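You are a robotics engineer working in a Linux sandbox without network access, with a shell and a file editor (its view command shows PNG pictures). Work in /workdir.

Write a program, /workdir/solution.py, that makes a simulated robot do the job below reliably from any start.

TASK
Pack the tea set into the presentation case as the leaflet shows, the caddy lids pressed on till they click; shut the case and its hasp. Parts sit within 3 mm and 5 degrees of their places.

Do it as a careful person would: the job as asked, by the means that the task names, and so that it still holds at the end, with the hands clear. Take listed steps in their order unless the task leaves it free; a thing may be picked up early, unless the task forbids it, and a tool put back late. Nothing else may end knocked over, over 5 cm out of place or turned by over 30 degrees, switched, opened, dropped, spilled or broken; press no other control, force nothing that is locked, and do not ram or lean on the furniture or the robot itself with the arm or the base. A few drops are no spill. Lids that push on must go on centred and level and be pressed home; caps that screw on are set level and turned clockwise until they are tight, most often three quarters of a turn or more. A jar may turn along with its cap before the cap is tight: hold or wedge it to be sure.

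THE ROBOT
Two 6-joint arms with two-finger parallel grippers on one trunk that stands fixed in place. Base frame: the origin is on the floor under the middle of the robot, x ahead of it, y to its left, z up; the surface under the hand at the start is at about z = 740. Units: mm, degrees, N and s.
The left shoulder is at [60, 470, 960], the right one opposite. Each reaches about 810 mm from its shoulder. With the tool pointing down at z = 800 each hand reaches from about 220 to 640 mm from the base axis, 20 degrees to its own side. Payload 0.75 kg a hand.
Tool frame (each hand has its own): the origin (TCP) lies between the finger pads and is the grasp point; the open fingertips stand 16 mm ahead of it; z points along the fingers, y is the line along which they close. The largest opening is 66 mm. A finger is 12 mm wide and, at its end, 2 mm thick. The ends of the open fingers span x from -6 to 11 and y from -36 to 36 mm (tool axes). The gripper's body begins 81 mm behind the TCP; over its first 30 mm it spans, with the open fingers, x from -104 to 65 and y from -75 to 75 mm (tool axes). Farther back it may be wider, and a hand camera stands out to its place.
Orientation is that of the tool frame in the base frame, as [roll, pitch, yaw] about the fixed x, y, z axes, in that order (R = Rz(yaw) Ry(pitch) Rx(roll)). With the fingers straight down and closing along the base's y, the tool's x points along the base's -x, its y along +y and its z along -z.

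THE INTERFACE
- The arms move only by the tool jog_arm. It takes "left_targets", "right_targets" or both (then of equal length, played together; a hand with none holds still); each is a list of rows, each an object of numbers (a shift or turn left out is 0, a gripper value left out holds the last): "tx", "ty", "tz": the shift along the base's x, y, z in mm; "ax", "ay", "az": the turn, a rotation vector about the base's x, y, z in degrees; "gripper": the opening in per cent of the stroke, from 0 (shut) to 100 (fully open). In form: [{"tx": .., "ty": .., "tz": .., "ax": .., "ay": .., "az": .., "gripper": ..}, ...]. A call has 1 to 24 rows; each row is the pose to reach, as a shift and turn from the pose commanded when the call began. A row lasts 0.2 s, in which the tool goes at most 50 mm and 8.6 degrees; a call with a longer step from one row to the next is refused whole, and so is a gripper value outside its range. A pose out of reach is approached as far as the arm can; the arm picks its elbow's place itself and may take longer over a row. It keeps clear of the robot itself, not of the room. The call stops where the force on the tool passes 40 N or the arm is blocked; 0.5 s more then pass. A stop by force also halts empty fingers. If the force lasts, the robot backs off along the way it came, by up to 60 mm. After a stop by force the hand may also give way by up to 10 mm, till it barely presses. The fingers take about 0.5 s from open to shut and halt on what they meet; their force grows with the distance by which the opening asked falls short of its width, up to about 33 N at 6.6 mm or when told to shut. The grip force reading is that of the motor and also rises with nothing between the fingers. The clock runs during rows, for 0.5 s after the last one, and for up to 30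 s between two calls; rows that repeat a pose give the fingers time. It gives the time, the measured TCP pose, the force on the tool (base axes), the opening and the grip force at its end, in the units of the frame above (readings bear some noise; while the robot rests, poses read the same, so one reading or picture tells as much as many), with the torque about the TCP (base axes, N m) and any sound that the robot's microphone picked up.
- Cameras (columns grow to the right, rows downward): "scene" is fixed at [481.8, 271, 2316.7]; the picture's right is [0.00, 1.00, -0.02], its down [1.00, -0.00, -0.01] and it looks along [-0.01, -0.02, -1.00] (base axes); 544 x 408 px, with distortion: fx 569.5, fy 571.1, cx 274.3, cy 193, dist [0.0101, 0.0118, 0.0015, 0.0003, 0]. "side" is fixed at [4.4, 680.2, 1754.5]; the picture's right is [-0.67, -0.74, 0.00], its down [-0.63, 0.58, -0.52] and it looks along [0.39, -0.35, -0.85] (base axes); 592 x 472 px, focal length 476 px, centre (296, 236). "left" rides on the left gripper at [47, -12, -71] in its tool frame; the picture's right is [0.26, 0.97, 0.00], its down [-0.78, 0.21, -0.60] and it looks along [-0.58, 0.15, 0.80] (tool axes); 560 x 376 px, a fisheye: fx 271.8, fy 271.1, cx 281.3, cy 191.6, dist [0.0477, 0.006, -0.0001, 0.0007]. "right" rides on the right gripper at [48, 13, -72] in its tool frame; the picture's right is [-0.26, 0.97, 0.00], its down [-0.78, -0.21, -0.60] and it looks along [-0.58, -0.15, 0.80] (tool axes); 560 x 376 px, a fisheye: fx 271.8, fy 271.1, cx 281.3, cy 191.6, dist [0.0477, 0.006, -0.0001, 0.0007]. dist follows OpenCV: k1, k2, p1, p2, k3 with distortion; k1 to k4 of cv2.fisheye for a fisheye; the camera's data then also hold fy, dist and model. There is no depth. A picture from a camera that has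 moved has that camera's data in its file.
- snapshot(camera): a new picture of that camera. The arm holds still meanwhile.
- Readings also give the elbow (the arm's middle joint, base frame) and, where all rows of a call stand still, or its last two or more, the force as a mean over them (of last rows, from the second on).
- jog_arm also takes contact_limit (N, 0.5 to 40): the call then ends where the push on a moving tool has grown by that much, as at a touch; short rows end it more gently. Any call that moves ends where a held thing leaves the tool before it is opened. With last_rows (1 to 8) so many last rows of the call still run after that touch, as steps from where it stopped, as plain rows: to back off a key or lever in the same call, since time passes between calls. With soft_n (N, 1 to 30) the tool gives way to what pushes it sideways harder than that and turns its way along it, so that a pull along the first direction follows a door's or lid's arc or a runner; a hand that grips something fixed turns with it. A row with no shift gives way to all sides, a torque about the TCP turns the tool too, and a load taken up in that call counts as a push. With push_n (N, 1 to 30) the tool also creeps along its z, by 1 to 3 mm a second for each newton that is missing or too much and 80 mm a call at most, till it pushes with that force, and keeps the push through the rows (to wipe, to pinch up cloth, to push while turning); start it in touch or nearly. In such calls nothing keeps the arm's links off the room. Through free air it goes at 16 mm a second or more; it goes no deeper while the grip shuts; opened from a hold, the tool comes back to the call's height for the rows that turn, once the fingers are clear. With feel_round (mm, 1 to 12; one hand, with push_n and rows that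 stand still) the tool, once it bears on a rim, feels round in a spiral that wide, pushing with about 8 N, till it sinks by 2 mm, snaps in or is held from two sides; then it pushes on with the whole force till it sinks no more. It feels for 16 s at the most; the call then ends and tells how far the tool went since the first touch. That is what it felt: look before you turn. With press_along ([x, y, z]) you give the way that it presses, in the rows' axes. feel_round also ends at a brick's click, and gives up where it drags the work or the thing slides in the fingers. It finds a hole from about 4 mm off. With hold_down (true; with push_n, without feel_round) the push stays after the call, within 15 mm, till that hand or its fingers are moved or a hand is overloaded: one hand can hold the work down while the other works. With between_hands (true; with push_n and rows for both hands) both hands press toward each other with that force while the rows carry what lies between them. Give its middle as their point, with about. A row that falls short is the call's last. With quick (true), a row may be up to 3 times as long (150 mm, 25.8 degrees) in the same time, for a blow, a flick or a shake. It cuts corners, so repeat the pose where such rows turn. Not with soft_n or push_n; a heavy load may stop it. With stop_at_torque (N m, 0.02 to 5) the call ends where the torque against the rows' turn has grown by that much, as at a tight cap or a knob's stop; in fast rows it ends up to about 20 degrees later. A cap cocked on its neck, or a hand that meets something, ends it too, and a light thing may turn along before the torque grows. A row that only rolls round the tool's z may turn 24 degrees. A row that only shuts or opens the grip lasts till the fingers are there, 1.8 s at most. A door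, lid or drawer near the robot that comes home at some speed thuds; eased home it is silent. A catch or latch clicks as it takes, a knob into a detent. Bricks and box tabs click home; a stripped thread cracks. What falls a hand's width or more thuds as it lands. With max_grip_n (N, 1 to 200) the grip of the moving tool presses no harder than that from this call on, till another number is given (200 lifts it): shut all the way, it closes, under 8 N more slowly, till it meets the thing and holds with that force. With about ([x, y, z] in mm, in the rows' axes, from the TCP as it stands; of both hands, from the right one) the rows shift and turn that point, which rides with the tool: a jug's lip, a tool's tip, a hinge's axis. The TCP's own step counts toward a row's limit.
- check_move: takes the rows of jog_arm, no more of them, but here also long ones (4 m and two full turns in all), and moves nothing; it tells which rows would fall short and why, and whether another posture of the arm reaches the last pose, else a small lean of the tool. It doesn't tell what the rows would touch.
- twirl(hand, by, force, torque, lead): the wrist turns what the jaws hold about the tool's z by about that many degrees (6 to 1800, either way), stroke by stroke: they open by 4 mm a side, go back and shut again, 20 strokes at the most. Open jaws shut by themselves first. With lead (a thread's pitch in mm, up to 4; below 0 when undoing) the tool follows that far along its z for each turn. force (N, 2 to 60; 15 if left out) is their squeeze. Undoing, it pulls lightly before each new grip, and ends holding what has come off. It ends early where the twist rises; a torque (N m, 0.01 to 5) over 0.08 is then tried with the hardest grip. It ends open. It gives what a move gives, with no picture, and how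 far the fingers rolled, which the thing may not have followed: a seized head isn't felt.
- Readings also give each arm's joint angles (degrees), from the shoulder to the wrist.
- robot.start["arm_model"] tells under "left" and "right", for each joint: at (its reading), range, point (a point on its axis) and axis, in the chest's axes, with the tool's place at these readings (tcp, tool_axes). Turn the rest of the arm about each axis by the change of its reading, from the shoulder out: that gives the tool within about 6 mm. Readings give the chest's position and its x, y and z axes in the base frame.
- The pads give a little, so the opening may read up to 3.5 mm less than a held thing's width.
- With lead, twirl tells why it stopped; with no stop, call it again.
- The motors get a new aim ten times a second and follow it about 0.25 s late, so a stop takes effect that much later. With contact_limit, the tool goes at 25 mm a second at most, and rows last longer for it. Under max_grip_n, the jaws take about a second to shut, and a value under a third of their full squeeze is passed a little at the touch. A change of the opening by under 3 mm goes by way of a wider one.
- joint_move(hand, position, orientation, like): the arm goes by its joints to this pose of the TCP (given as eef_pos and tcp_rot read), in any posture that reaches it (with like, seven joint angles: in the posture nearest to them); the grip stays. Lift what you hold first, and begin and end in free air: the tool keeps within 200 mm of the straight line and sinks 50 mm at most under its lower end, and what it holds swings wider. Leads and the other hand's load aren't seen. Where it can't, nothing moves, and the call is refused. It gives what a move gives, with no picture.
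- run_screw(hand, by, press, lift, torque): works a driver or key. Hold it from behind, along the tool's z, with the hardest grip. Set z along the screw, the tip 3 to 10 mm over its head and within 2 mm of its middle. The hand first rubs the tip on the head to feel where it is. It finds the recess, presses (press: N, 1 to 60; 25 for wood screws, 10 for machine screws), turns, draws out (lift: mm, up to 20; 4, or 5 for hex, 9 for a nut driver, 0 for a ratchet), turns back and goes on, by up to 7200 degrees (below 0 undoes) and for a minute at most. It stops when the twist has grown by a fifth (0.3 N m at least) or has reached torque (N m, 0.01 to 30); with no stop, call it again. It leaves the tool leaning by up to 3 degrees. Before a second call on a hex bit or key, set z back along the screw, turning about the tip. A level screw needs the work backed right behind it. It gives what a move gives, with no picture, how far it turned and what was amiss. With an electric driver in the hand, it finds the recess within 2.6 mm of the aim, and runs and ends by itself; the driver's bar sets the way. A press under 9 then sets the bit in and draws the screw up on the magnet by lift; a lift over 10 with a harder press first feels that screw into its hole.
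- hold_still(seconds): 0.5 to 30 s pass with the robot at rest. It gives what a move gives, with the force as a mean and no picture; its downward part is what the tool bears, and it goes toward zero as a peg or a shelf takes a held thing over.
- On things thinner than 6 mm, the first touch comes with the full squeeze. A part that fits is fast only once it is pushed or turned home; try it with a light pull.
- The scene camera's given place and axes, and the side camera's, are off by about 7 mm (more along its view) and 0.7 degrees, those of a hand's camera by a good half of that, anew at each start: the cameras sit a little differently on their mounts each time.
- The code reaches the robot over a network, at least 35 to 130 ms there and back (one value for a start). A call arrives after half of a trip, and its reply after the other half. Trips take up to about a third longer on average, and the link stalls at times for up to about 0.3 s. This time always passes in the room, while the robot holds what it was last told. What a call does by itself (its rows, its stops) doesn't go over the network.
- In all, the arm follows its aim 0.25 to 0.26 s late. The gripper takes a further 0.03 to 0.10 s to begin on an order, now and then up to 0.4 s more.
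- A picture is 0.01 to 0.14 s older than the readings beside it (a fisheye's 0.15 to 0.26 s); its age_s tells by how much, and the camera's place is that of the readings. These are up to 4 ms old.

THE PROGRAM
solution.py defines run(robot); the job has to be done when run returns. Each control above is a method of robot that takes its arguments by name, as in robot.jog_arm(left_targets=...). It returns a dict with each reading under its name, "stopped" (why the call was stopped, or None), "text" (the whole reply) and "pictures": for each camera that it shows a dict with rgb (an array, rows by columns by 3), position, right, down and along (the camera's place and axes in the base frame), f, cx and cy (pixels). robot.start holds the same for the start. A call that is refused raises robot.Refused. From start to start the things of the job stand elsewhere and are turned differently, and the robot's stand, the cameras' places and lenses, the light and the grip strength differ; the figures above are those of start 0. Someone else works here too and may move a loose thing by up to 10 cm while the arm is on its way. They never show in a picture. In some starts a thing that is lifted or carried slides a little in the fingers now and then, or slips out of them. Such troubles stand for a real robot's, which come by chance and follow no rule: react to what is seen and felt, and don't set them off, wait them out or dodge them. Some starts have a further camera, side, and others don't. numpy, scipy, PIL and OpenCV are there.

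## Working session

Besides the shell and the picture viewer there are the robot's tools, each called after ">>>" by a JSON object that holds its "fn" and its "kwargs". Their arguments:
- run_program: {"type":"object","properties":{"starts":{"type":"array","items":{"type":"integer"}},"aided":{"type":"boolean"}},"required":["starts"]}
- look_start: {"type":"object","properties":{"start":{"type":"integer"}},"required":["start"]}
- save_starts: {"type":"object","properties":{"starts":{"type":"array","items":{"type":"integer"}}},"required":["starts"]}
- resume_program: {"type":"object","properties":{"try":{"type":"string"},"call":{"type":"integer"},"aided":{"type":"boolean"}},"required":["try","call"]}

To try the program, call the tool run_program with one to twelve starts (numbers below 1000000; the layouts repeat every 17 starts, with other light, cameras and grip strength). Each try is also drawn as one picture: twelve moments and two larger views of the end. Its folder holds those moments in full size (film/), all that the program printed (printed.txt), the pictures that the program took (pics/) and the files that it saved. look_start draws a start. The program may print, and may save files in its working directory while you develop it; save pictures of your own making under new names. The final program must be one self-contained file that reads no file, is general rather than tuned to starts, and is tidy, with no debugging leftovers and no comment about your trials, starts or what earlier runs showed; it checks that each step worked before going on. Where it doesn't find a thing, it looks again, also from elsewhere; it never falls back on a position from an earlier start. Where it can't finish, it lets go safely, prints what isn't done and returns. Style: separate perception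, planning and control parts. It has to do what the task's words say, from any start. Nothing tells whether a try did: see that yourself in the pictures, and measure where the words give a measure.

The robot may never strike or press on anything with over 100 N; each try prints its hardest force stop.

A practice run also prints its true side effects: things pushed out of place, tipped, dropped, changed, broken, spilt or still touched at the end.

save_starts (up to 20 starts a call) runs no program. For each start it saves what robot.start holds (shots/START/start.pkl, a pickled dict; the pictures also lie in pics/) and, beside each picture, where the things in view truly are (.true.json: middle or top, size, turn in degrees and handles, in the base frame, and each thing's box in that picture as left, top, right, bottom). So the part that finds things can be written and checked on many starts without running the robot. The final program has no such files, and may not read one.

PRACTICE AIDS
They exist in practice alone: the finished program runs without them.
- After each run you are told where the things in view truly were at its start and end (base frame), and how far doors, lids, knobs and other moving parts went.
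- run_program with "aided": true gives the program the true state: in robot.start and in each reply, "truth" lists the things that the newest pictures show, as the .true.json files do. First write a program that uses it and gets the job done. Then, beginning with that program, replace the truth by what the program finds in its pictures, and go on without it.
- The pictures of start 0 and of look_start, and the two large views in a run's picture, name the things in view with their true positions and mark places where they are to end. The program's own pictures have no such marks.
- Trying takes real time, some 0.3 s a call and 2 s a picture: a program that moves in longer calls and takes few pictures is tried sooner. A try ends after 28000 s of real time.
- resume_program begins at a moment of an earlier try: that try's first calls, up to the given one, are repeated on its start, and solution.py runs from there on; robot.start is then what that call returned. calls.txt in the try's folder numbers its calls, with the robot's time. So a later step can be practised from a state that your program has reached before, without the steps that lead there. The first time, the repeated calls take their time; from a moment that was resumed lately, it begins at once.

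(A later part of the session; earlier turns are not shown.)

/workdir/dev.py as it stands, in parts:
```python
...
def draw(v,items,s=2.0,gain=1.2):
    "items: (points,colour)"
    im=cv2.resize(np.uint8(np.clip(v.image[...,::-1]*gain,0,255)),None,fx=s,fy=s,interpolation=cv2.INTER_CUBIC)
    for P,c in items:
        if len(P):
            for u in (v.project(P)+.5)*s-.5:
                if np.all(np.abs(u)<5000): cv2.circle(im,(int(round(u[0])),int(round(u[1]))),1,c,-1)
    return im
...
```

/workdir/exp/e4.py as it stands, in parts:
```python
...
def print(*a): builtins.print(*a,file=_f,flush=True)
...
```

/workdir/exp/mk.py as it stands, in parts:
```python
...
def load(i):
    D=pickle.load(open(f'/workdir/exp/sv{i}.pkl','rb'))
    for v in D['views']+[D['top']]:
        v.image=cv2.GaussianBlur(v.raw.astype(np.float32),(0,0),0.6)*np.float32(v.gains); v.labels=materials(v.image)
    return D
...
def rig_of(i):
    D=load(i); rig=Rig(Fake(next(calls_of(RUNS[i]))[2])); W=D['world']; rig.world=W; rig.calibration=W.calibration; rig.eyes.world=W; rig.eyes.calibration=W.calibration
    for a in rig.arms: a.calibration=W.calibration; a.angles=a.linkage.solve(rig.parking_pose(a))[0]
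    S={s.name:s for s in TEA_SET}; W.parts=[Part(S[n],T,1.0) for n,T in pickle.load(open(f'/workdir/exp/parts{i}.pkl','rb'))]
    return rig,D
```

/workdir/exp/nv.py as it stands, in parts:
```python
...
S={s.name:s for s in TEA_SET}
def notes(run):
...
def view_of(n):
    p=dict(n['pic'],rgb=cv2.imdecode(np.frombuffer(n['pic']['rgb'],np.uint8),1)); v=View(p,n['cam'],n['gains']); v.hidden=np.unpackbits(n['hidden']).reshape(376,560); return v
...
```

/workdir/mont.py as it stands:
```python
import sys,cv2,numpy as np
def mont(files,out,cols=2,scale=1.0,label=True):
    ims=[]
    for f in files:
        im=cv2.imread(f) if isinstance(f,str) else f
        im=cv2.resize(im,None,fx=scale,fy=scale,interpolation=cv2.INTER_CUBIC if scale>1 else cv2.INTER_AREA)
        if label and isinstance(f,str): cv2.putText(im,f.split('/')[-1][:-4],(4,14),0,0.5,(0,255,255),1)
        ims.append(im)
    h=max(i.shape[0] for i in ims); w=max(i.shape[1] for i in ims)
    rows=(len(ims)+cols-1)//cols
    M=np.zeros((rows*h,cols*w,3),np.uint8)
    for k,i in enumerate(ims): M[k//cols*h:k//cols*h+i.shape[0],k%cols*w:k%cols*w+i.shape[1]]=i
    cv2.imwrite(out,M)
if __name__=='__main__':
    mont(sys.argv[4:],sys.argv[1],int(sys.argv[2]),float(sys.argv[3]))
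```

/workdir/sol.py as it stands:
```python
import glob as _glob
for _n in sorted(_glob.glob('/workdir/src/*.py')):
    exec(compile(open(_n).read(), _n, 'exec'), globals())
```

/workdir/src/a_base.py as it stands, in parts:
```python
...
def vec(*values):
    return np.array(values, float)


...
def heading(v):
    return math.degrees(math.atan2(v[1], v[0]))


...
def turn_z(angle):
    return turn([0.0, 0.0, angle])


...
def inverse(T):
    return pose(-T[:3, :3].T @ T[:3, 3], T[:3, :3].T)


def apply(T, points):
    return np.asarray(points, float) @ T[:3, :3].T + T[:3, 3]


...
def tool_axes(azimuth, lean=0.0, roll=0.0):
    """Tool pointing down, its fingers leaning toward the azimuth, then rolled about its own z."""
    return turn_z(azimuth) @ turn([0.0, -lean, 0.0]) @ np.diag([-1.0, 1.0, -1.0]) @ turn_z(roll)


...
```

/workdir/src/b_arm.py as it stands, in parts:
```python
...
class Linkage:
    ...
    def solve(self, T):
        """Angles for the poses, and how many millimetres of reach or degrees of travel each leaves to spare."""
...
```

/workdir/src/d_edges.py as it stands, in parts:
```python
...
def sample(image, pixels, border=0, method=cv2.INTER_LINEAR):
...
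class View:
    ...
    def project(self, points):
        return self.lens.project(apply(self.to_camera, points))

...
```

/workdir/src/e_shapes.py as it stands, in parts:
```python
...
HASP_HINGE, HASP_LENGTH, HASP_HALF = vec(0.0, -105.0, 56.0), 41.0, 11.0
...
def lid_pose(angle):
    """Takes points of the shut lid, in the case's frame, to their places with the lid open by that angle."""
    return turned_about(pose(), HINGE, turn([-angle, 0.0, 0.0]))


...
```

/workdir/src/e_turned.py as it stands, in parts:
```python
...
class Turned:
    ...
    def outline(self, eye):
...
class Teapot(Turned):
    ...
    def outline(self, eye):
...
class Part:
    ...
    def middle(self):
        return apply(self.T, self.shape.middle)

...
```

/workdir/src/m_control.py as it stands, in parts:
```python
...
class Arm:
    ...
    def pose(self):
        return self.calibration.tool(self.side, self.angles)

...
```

View /workdir/start0/pics/000_side.png

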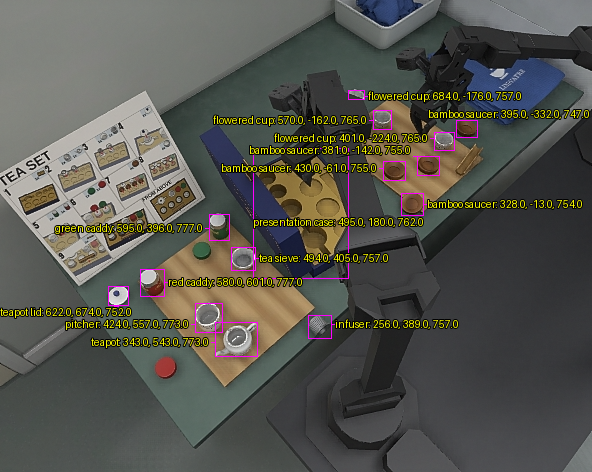

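```bash
cd /workdir; ls v | head -50; cat > exp/t.py <<'E'
from mk import *
from mont import mont
ims=[]
for i in range(17):
    D=load(i); v=D['top']; W=D['world']
    xs=np.arange(200,900,2.4); ys=np.arange(650,-650,-2.9)
    X,Y=np.meshgrid(xs[::-1],ys,indexing='ij'); P=np.stack([X,Y,0*X+760],-1)
    im=np.uint8(np.clip(sample(v.image,v.project(P))[...,::-1],0,255)).copy()
    cv2.putText(im,str(i),(3,16),0,.6,(255,255,255),2); ims.append(im)
mont(ims,'v/a.png',4,1)
E
./py exp/t.py
```

```text
a.png
b.png
m0.png
m1.png
o1.txt
o2.txt
```

View /workdir/v/a.png

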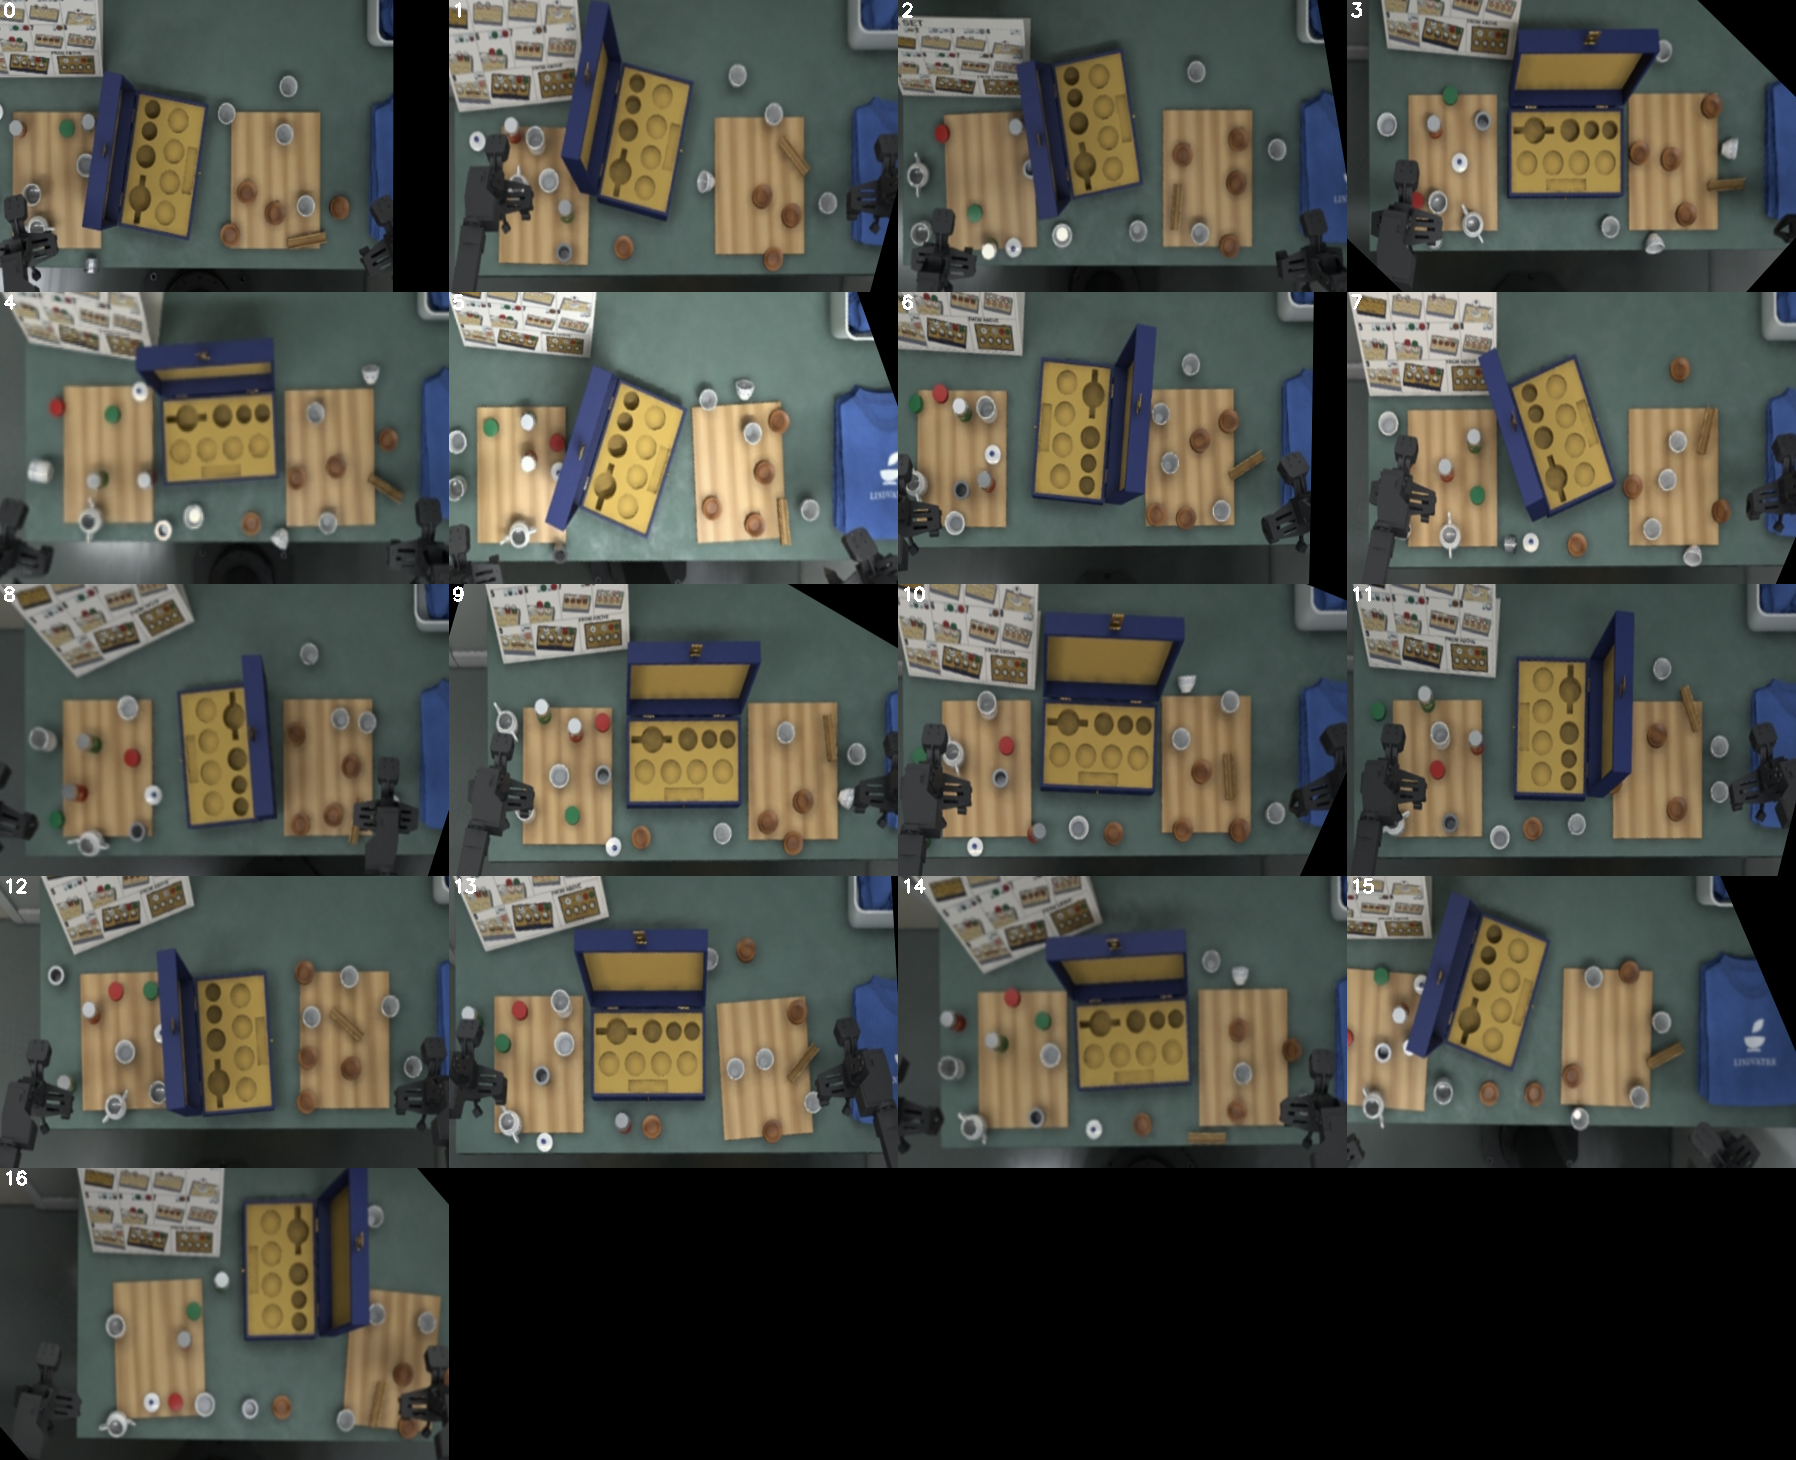

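```bash
cd /workdir; cat > exp/t.py <<'E'
from mk import *
rig,D=rig_of(9)
for a in rig.arms: L=a.linkage; print(L.shoulder,L.upper,L.fore,L.hand,L.limits.T)
for i in range(17):
    W=load(i)['world']; print(i,W.middle[:2].round(),end=' | ')
print()
L=rig.arms[0].linkage
for cx,cy in ((470,0),(500,0),(470,60),(470,200)):
    C=pose([cx,cy,740],turn_z(-90)); print(cx,cy)
    for ang in (100,80,60,30,0):
        p=apply(C@lid_pose(ang),HASP_HINGE-vec(0,24,0))
        row=[]
        for skew in (0,-15):
          ok=[l for l in range(-20,131,5) if L.solve(pose(p,tool_axes(skew,l))@pose(-vec(3,0,11)))[1]>2]
          row.append((min(ok),max(ok)) if ok else None)
        print('  ',ang,p.round(),row)
E
./py exp/t.py
```

```text
[ 60. 470. 960.] 305.8754812010927 300.0070332508889 199.72904145366545 [[-175. -104.    2. -175. -105. -175.]
 [ 175.   70.  178.  175.  126.  175.]]
[  60. -470.  960.] 305.8586274735437 300.03254823435407 199.72228218203395 [[-175. -104.    2. -175. -105. -175.]
 [ 175.   70.  178.  175.  126.  175.]]
0 [462. 140.] | 1 [444.  34.] | 2 [464.  70.] | 3 [504.  10.] | 4 [506.  12.] | 5 [452. 130.] | 6 [504. 122.] | 7 [462.  32.] | 8 [466.  12.] | 9 [472. -30.] | 10 [458.  80.] | 11 [468.  66.] | 12 [502. -26.] | 13 [466.  68.] | 14 [456. -26.] | 15 [498. 226.] | 16 [ 458. -148.] | 
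470 0
   100 [ 628.    0. 1015.] [(80, 95), (60, 85)]
   80 [ 546.    0. 1018.] [(55, 95), (45, 80)]
   60 [468.  -0. 994.] [(30, 95), (25, 80)]
   30 [378.  -0. 912.] [(-5, 100), (0, 80)]
   0 [341.  -0. 796.] [(-20, 95), (-15, 80)]
500 0
   100 [ 658.    0. 1015.] [None, (70, 85)]
   80 [ 576.    0. 1018.] [(60, 95), (50, 80)]
   60 [498.  -0. 994.] [(40, 95), (30, 80)]
   30 [408.  -0. 912.] [(5, 95), (5, 75)]
   0 [371.  -0. 796.] [(-15, 95), (-10, 75)]
470 60
   100 [ 628.   60. 1015.] [(55, 90), (45, 80)]
   80 [ 546.   60. 1018.] [(35, 90), (30, 75)]
   60 [468.  60. 994.] [(15, 90), (10, 75)]
   30 [378.  60. 912.] [(-20, 100), (-20, 75)]
   0 [341.  60. 796.] [(-20, 105), (-20, 65)]
470 200
   100 [ 628.  200. 1015.] [(30, 75), (25, 70)]
   80 [ 546.  200. 1018.] [(10, 75), (10, 65)]
   60 [468. 200. 994.] [(-20, 75), (-15, 65)]
   30 [378. 200. 912.] [(-20, 80), (-20, 55)]
   0 [341. 200. 796.] [(-20, 75), (-20, 40)]
```

```bash
cd /workdir; grep -v "stops so far\|near \|goal \|put risk\|above\|   grip" runs/016_start13/log.txt | cut -c1-130 | sed 's/  */ /g' | head -150
```

```text
== checkpoint 30 teapot t 61.0 cpu 31
 leg teapot left risk 0.46 lean 0 tilt 0 final
 hover #33 teapot merit 0.56 d [-0.1 -1.3 0.5 0. 0. -9. ] tilt 0.0 {'l': '19/20'} 
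 held #42 teapot merit 0.65 d [-0.3 -0.4 0.6 -0.2 0.3 0. ] tilt 3.7 {'c': '195/214', 'l': '1/8', 'r': '11/14'} 
 held #44 teapot merit 0.60 d [-0. 0.1 0. 0.1 0. 0. ] tilt 1.1 {'c': '202/217', 'l': '3/7', 'r': '10/12'} 
 settled 0.5790973613813801 [0.2 0. 1.1]
 lowered [ 0.8 0. 27. ] entry 31.0
 seated [ 2.3 -2.8 15.8]
 left #53 teapot merit 0.20 d [-0.7 -1.2 1.8 -0.5 0.7 0. ] tilt 0.8 {'c': '233/257', 'l': '0/10', 'r': '15/21'} 
== checkpoint 53 pitcher t 123.5 cpu 32
 leg pitcher left risk 0.32 lean 20 tilt 0 final
 hover #56 pitcher merit 0.78 d [-0.5 -0.9 0.4 0. -0. 3.1] tilt 0.0 {'c': '15/18', 'l': '27/29'} 
 held #63 pitcher merit 0.59 d [ 1.3 -0.7 0.5 0. -1. -0. ] tilt 0.7 {'c': '64/70'} 
 held #65 pitcher merit 0.58 d [ 0.2 -0.2 -0.1 -0. -0.1 -0. ] tilt 0.1 {'c': '62/67'} 
 settled 0.3058200753596808 [ 0.2 -0.2 -0.3]
 lowered [-0.9 1.4 18.8] entry 28.0
 seated [0. 1. 0.6]
 left #72 pitcher merit 0.84 d [-1.5 1.2 0.9 0.1 0.1 -0. ] tilt 0.1 {'c': '80/89'} 
== checkpoint 72 infuser t 154.4 cpu 33
 leg infuser left risk 0.19 lean 0 tilt 0 final
 hover #74 infuser merit 0.89 d [ 0.4 -1.2 -0.3 -0. 0. -0.4] tilt 0.0 {'c': '14/21', 'l': '45/47'} 
 held #82 infuser merit 0.41 d [-4.9 -4.3 0.6 -6.3 6.7 0.9] tilt 9.3 {'c': '7/131', 'l': '11/15', 'r': '9/13'} ['case']
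 held #84 infuser merit 0.32 d [-2. -1.3 1. -1.2 1.3 -0.2] tilt 1.9 {'c': '7/121', 'l': '11/13'} ['case']
 settled 4.935267377287395 [-3.7 -2.9 -2.9]
 lowered [-0.5 -1. 28.6] entry 31.0
 felt round 1.3 [ 0.6 -1.8 28.7]
 felt round 2.6 [ 0.3 -2.2 26.7]
 seated [ 7.1 2.1 12.5]
 left #96 infuser merit 0.19 d [-0.9 0.1 32.6 -1.5 -0.5 0. ] tilt 1.6 {'c': '2/144', 'l': '11/13'} ['case']
== checkpoint 96 sieve t 193.0 cpu 35
 leg sieve left risk 0.32 lean 10 tilt 0 final
 hover #99 sieve merit 0.91 d [-0.2 -1. 0.2 -0. -0. 4.4] tilt 0.0 {'c': '0/21', 'l': '37/38'} ['case']
 held #106 sieve merit 0.81 d [ 0.1 -0.4 0. 0.4 0.3 0.1] tilt 3.0 {'c': '4/162', 'l': '5/6'} ['case']
 held #108 sieve merit 0.88 d [ 0.1 -0.3 -0. -1.1 -0.4 0. ] tilt 0.3 {'c': '4/156'} ['case']
 settled 0.5127768990611968 [-0.1 -0.1 1. ]
 lowered [ 1.7 -2. 4.9] entry 8.0
 felt round 1.3 [ 1.6 -1.9 5.2]
 felt round 2.6 [ 1.9 -2.2 5.2]
 seated [ 0.6 -0.8 4.9]
 left #117 sieve merit 0.81 d [ 1.5 -1.8 9.4 0.3 -0.3 -0. ] tilt 0.5 {'c': '5/174', 'l': '21/23', 'r': '3/14'} ['case']
== checkpoint 117 teapot lid t 231.0 cpu 36
 leg teapot lid left risk 0.25 lean 10 tilt 0 final
 hover #120 teapot lid merit 0.76 d [-0.4 -1.8 -0.4 -0. -0. 0.1] tilt 0.0 {'l': '20/21'} 
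 held #127 teapot lid merit 0.69 d [ 0.4 0.9 -0.7 1.6 -0.4 0. ] tilt 4.0 {'c': '0/65', 'l': '10/13'} ['case']
 held #129 teapot lid merit 0.65 d [ 0. 0.1 -0.2 0.4 -0.1 0. ] tilt 1.0 {'c': '2/74', 'l': '9/11'} ['case']
 settled 0.5679845306199116 [-0.5 -0.1 -0.3]
 lowered [ 0.3 -0.5 1.8] entry 7.0
 seated [-0.6 0.3 -1.3]
 left #137 teapot lid merit 0.38 d [-0.8 -0.1 -1.7 -5. -5.3 -0. ] tilt 7.2 {'c': '7/126', 'l': '9/12'} ['case']
== checkpoint 137 red caddy t 263.4 cpu 37
 leg red caddy right risk 0.60 lean 30 tilt 0 final
 hover #141 red caddy merit 0.72 d [ 7.2 -0.8 -0.2 -0. -0. -0.1] tilt 0.0 {'c': '0/24', 'l': '49/50'} ['case']
 held #148 red caddy merit 0.74 d [ 0.2 -0.5 -0.1 0.7 -1.2 0.1] tilt 2.2 {'c': '10/97'} ['case']
 held #150 red caddy merit 0.82 d [-0.9 -0.8 0.6 -3.1 3. -0.2] tilt 2.9 {'c': '11/96'} ['case']
 settled 5.1001491839090205 [-4.4 2. -3.3]
 lowered [-0.3 4.5 25.7] entry 28.0
 felt round 1.3 [ 0.7 4.9 25.3]
 felt round 2.6 [ 1.1 4.6 23.8]
 seated [ 3.7 8.9 14.2]
 left #162 red caddy merit 0.35 d [ 0.7 -2.3 -0.6 -3. 0.7 -0.1] tilt 3.1 {'c': '3/104', 'r': '0/8'} ['case']
== checkpoint 162 green caddy t 307.6 cpu 39
 leg green caddy left risk 0.79 lean 0 tilt 0 [290. -20. 740.]
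 hover #165 green caddy merit 0.71 d [-0.9 -0.4 0.2 -0. -0. 0. ] tilt 0.0 {'l': '19/20'} 
 held #173 green caddy merit 0.86 d [-0.1 0.2 1. 0.1 0.1 0. ] tilt 0.4 {'c': '0/45', 'r': '15/18'} ['case']
 held #175 green caddy merit 0.86 d [ 0. 0. -0.1 0. 0. 0. ] tilt 0.2 {'c': '0/43', 'r': '10/14'} ['case']
 settled 0.5607579333026179 [ 0.2 0.4 -0.8]
 lowered [ 1.6 -1.1 -1.1] entry 0.0
 left #180 green caddy merit 0.68 d [ 0.9 -1.1 -0.7 -0. -0. -1.3] tilt 0.0 {'c': '2/81', 'r': '34/48'} ['case']
 leg green caddy right risk 0.43 lean 20 tilt 0 final
 hover #183 green caddy merit 0.67 d [ 3.6 -0.2 -0.7 -0. -0. -2.5] tilt 0.0 {'c': '0/40', 'r': '19/20'} ['case']
 held #193 green caddy merit 0.88 d [ 0.8 -0.5 1.6 -3.2 0.4 0.3] tilt 3.1 {'c': '9/100', 'r': '13/25'} ['case']
 held #195 green caddy merit 0.57 d [-2.1 -3.4 6.4 -0.2 -1.3 0.2] tilt 3.3 {'c': '8/100', 'r': '3/22'} ['case']
 settled 3.9665309545590333 [-2.5 -1.5 -5.2]
 lowered [ 0.3 0.3 20.6] entry 28.0
 seated [2.2 0.5 7.2]
 left #205 green caddy merit 0.24 d [-1.1 0.8 -0.4 -0.4 0.2 -0. ] tilt 0.5 {'c': '9/133', 'r': '22/32'} ['case']
== checkpoint 205 red lid t 379.9 cpu 41
 leg red lid left risk 0.59 lean 30 tilt 0 final
 hover #209 red lid merit 0.84 d [-0. -1.2 0.6 -0. -0. -4.8] tilt 0.0 {'c': '0/9', 'l': '34/35'} 
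 held #217 red lid merit 0.73 d [-0.1 1. 0.6 0.3 0.1 0. ] tilt 0.6 {'c': '0/51', 'r': '28/29'} ['case']
 held #219 red lid merit 0.74 d [ 0. 0.1 0. 0. -0. -0. ] tilt 0.1 {'c': '1/46', 'r': '28/29'} ['case']
 settled 0.3601198463050473 [ 0. -0.4 0.1]
 lowered [-1.7 0.8 4.9] entry 12.5
 seated [ 0.3 -1. 2.5]
 left #226 red lid merit 0.19 d [ 0.8 0.1 0.2 -0.1 0.4 -0. ] tilt 0.5 {'c': '1/61', 'r': '40/42'} ['case']
== checkpoint 226 green lid t 413.7 cpu 42
 leg green lid left risk 0.79 lean 0 tilt 0 [290. -20. 740.]
 hover #229 green lid merit 0.82 d [-0.1 -1.2 0.6 0. 0. -1.2] tilt 0.0 {'l': '22/23'} 
 held #237 green lid merit 0.90 d [-0.7 0.5 0.6 0.4 1.5 -0. ] tilt 1.0 {'c': '3/34', 'r': '5/6'} ['case']
 held #239 green lid merit 0.93 d [-0.1 0.1 0.3 0.2 0.3 0. ] tilt 0.4 {'c': '1/27', 'r': '5/6'} ['case']
 settled 0.289651592151358 [-0.1 0.2 0.2]
 lowered [ 1.2 -3.2 1.1] entry 0.0
 seated [ 0.5 -1.7 -0.3]
 left #248 green lid merit 0.75 d [ 0.3 -1.7 -0.1 -0. 0. -3.5] tilt 0.0 {'c': '5/76', 'r': '27/33'} ['case']
 leg green lid right risk 0.43 lean 20 tilt 0 final
 hover #251 green lid merit 0.75 d [ 4.1 -0.9 -0.3 0. -0. -3.4] tilt 0.0 {'c': '0/28', 'r': '16/17'} ['case']
 held #259 green lid merit 0.73 d [-0. -0.1 0.3 -0.2 -0.4 0.1] tilt 2.0 {'c': '2/73', 'r': '6/26'} ['case']
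 held #261 green lid merit 0.73 d [-0.2 -0.4 0.2 -2.2 1.3 0. ] tilt 2.5 {'c': '0/72', 'r': '2/25'} ['case', 'right board']
 settled 1.0370228833434438 [-0.8 0.5 -0.8]
 lowered [ 0.5 -0.2 5.7] entry 12.5
 seated [1.2 1. 4. ]
 left #271 green lid merit 0.04 d [0. 0. 0. 0. 0. 0.] tilt 0.0 {'c': '4/122', 'r': '18/36'} ['case']
== checkpoint 271 saucer 1 t 482.2 cpu 44
 leg saucer 1 left risk 0.27 lean 0 tilt 0 final
 hover #275 saucer merit 0.74 d [ 0.3 -0.9 -0.2 -0. -0. 4.1] tilt 0.0 {'c': '4/89', 'r': '15/22'} ['case']
 held #282 saucer merit 0.81 d [-0.2 0.1 -0.9 0.7 -0.8 0.2] tilt 1.1 {'c': '0/46', 'l': '17/18'} ['case']
 held #284 saucer merit 0.83 d [ 0. 0. 0. 0. -0.4 -0. ] tilt 0.1 {'c': '0/46', 'l': '16/17'} ['case']
 settled 0.6867281945978476 [-0.2 0.5 0.8]
 lowered [ 2. -1.2 7. ] entry 8.0
 felt round 1.3 [ 2.8 -1.8 6.6]
 felt round 2.6 [ 3.5 -2.6 6.6]
 seated [ 3.5 -2.5 6.4]
 left #294 saucer merit 0.76 d [ 3. -2.3 8. 0.2 1.8 -0. ] tilt 1.8 {'c': '0/67', 'l': '24/28'} ['case']
== checkpoint 294 saucer 2 t 520.3 cpu 46
 leg saucer 2 right risk 0.63 lean 0 tilt 0 [290. 4. 740.]
 hover #297 saucer merit 0.77 d [ 0.8 0.6 0.3 0. -0. -0.2] tilt 0.0 {'c': '2/36', 'r': '53/54'} ['case']
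 held #304 saucer merit 0.81 d [-1.8 -1.3 0.1 -0.5 -0.4 0.2] tilt 1.4 {'c': '0/30'} ['case']
 held #306 saucer merit 0.78 d [ 0.1 -0. -0.1 0. -0.3 -0. ] tilt 0.9 {'c': '0/30'} ['case']
 settled 0.7029182162957907 [ 0.6 -0.4 0. ]
 lowered [ 1.4 1.8 -0.3] entry 0.0
 left #314 saucer merit 0.81 d [ 1.5 3.4 -0.3 0. -0. -3. ] tilt 0.0 {'c': '3/90', 'l': '27/28', 'r': '14/22'} ['case']
 leg saucer 2 left risk 0.27 lean 0 tilt 0 final
 hover #317 saucer merit 0.79 d [-4.1 0.1 -0.2 -0. -0. -3.2] tilt 0.0 {'c': '4/80', 'r': '21/27'} ['case']
 held #324 saucer merit 0.73 d [-0.1 0. -0.9 0.1 -0.8 -0. ] tilt 0.7 {'c': '0/47'} ['case']
 held #326 saucer merit 0.82 d [-0.1 0. 0.1 -0.2 -0.4 0. ] tilt 0.3 {'c': '2/28'} ['case']
 settled 0.7853831246660585 [-0.4 0.5 -1.1]
 lowered [ 1.8 -1.2 6.5] entry 8.0
 felt round 1.3 [ 2.2 -1.6 6.7]
 felt round 2.6 [ 3.2 -2.7 6.4]
 seated [ 3. -2.6 6.2]
 left #334 saucer merit 0.78 d [ 4.1 -2.4 7.1 1.8 -0.2 -0. ] tilt 1.8 {'c': '14/61', 'r': '14/15'} ['case']
== checkpoint 334 saucer 3 t 581.6 cpu 48
 leg saucer 3 right risk 1.52 lean 40 tilt 0 [290. -56. 740.]
 hover #337 saucer merit 0.65 d [ 2.6 -7.9 0.7 -0. -0. 6.5] tilt 0.0 {} 
 held #346 saucer merit 0.77 d [ 0.3 -0.6 -0.1 0.2 -0.7 0.1] tilt 0.6 {'c': '0/21', 'l': '47/49'} ['case']
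 held #348 saucer merit 0.71 d [ 0. -0.2 0.1 -0.1 -0. 0. ] tilt 0.7 {'c': '0/29', 'l': '48/49'} ['case']
 settled 0.6130887053970429 [ 0.1 -0.6 -0.1]
 lowered [ 0.5 0.6 -0.7] entry 0.0
 left #354 saucer merit 0.67 d [ 0.3 1.4 -0.4 -0. -0. 6.2] tilt 0.0 {'c': '1/61', 'l': '43/48'} ['case']
 leg saucer 3 left risk 0.39 lean 0 tilt 0 final
 hover #357 saucer merit 0.80 d [-4.9 2.3 -0.2 0. -0. 2.9] tilt 0.0 {'c': '3/61', 'r': '35/54'} ['case']
 held #365 saucer merit 0.71 d [-0.1 -0.6 -1.2 -1.8 0.8 0.1] tilt 2.0 {'c': '2/59', 'r': '26/27'} ['case']
 held #367 saucer merit 0.72 d [ 0. 0.4 0.6 0.7 -1.5 -0.2] tilt 1.7 {'c': '3/58', 'r': '21/22'} ['case']
 settled 0.8169532395111434 [-0.4 0.4 -1.2]
 lowered [ 1.5 -1.6 7.4] entry 8.0
 felt round 1.3 [ 2.5 -3.2 7.5]
 felt round 2.6 [ 3.6 -2.5 7.5]
 seated [ 3.8 -2.5 7.3]
 left #379 saucer merit 0.69 d [ 1.9 -2.5 6.5 -2.6 -1.1 0. ] tilt 2.8 {'c': '2/75', 'r': '37/39'} ['case']
== checkpoint 379 saucer 4 t 657.5 cpu 52
```

```bash
cd /workdir; cat > exp/t.py <<'E'
from nv import *
ims=[]
for run,ns in (('016_start13',(33,42,44,53,82,96)),('016_start9',(38,47,49,59,91,100))):
    N={n['n']:n for n in notes(run)}
    for a in ns:
        n=N[a]; v=view_of(n); sh=S[n['shape']]
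        print(run,a,n['T'][:3,3],heading(n['T'][:3,0]),[ {k:t[k] for k in t if k in('name','centre','turn','yaw','turn_deg')} for t in n['truth'] if t['name'] in('teapot','presentation case')])
        ims.append(draw(v,[(apply(n['T'],sh.outline(apply(inverse(n['T']),v.eye)).point),(0,0,255))],1.0))
mont(ims,'v/a.png',3,1)
print(n['truth'][0])
E
./py exp/t.py
```

```text
016_start13 33 [302.95 467.21 748.44] 120.62638594596869 [{'name': 'presentation case', 'centre': [471.0, 70.0, 762.0], 'yaw': -90.0}, {'name': 'teapot', 'centre': [311.0, 467.0, 773.0], 'yaw': -153.0}]
016_start13 42 [517.09 159.01 782.39] -91.58070344484467 [{'name': 'presentation case', 'centre': [471.0, 70.0, 762.0], 'yaw': -90.0}, {'name': 'teapot', 'centre': [523.0, 159.0, 807.0], 'yaw': -5.0}]
016_start13 44 [518.31 160.8  781.9 ] -90.32570060566984 [{'name': 'presentation case', 'centre': [471.0, 70.0, 762.0], 'yaw': -90.0}, {'name': 'teapot', 'centre': [524.0, 160.0, 807.0], 'yaw': -4.0}]
016_start13 53 [519.11 158.21 750.61] -90.01584578015444 [{'name': 'presentation case', 'centre': [472.0, 69.0, 762.0], 'yaw': -90.0}, {'name': 'teapot', 'centre': [526.0, 160.0, 791.0], 'yaw': -3.0}]
016_start13 82 [516.1  160.94 810.73] -122.58901864809198 [{'name': 'presentation case', 'centre': [484.0, 57.0, 762.0], 'yaw': -92.0}, {'name': 'teapot', 'centre': [544.0, 140.0, 791.0], 'yaw': -1.0}]
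016_start13 96 [519.   158.95 800.42] -124.08585107399428 [{'name': 'presentation case', 'centre': [489.0, 53.0, 762.0], 'yaw': -93.0}, {'name': 'teapot', 'centre': [549.0, 134.0, 791.0], 'yaw': 14.0}]
016_start9 38 [561.21 482.7  740.21] 17.165852679736926 [{'name': 'presentation case', 'centre': [471.0, -30.0, 762.0], 'yaw': -90.0}, {'name': 'teapot', 'centre': [570.0, 477.0, 765.0], 'yaw': -144.0}]
016_start9 47 [526.92  63.17 782.98] -89.21646929402118 [{'name': 'presentation case', 'centre': [471.0, -30.0, 762.0], 'yaw': -90.0}, {'name': 'teapot', 'centre': [532.0, 59.0, 808.0], 'yaw': 106.0}]
016_start9 49 [519.35  63.3  782.  ] -89.26906293518672 [{'name': 'presentation case', 'centre': [471.0, -30.0, 762.0], 'yaw': -90.0}, {'name': 'teapot', 'centre': [525.0, 60.0, 807.0], 'yaw': 106.0}]
016_start9 59 [520.44  63.39 750.01] -89.71507878668199 [{'name': 'presentation case', 'centre': [472.0, -31.0, 762.0], 'yaw': -90.0}, {'name': 'teapot', 'centre': [529.0, 54.0, 791.0], 'yaw': 105.0}]
016_start9 91 [515.22  66.96 811.05] -24.457145421455326 [{'name': 'presentation case', 'centre': [473.0, -30.0, 762.0], 'yaw': -90.0}, {'name': 'teapot', 'centre': [530.0, 56.0, 774.0], 'yaw': 91.0}]
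016_start9 100 [520.15  60.86 798.74] -26.599069727981394 [{'name': 'presentation case', 'centre': [473.0, -30.0, 762.0], 'yaw': -90.0}, {'name': 'teapot', 'centre': [527.0, 60.0, 774.0], 'yaw': 90.0}]
{'name': 'presentation case', 'centre': [473.0, -30.0, 762.0], 'size': [326.0, 213.0, 45.0], 'yaw': -90.0, 'tilt': 0, 'foot_top_z': [740.0, 785.0]}
```

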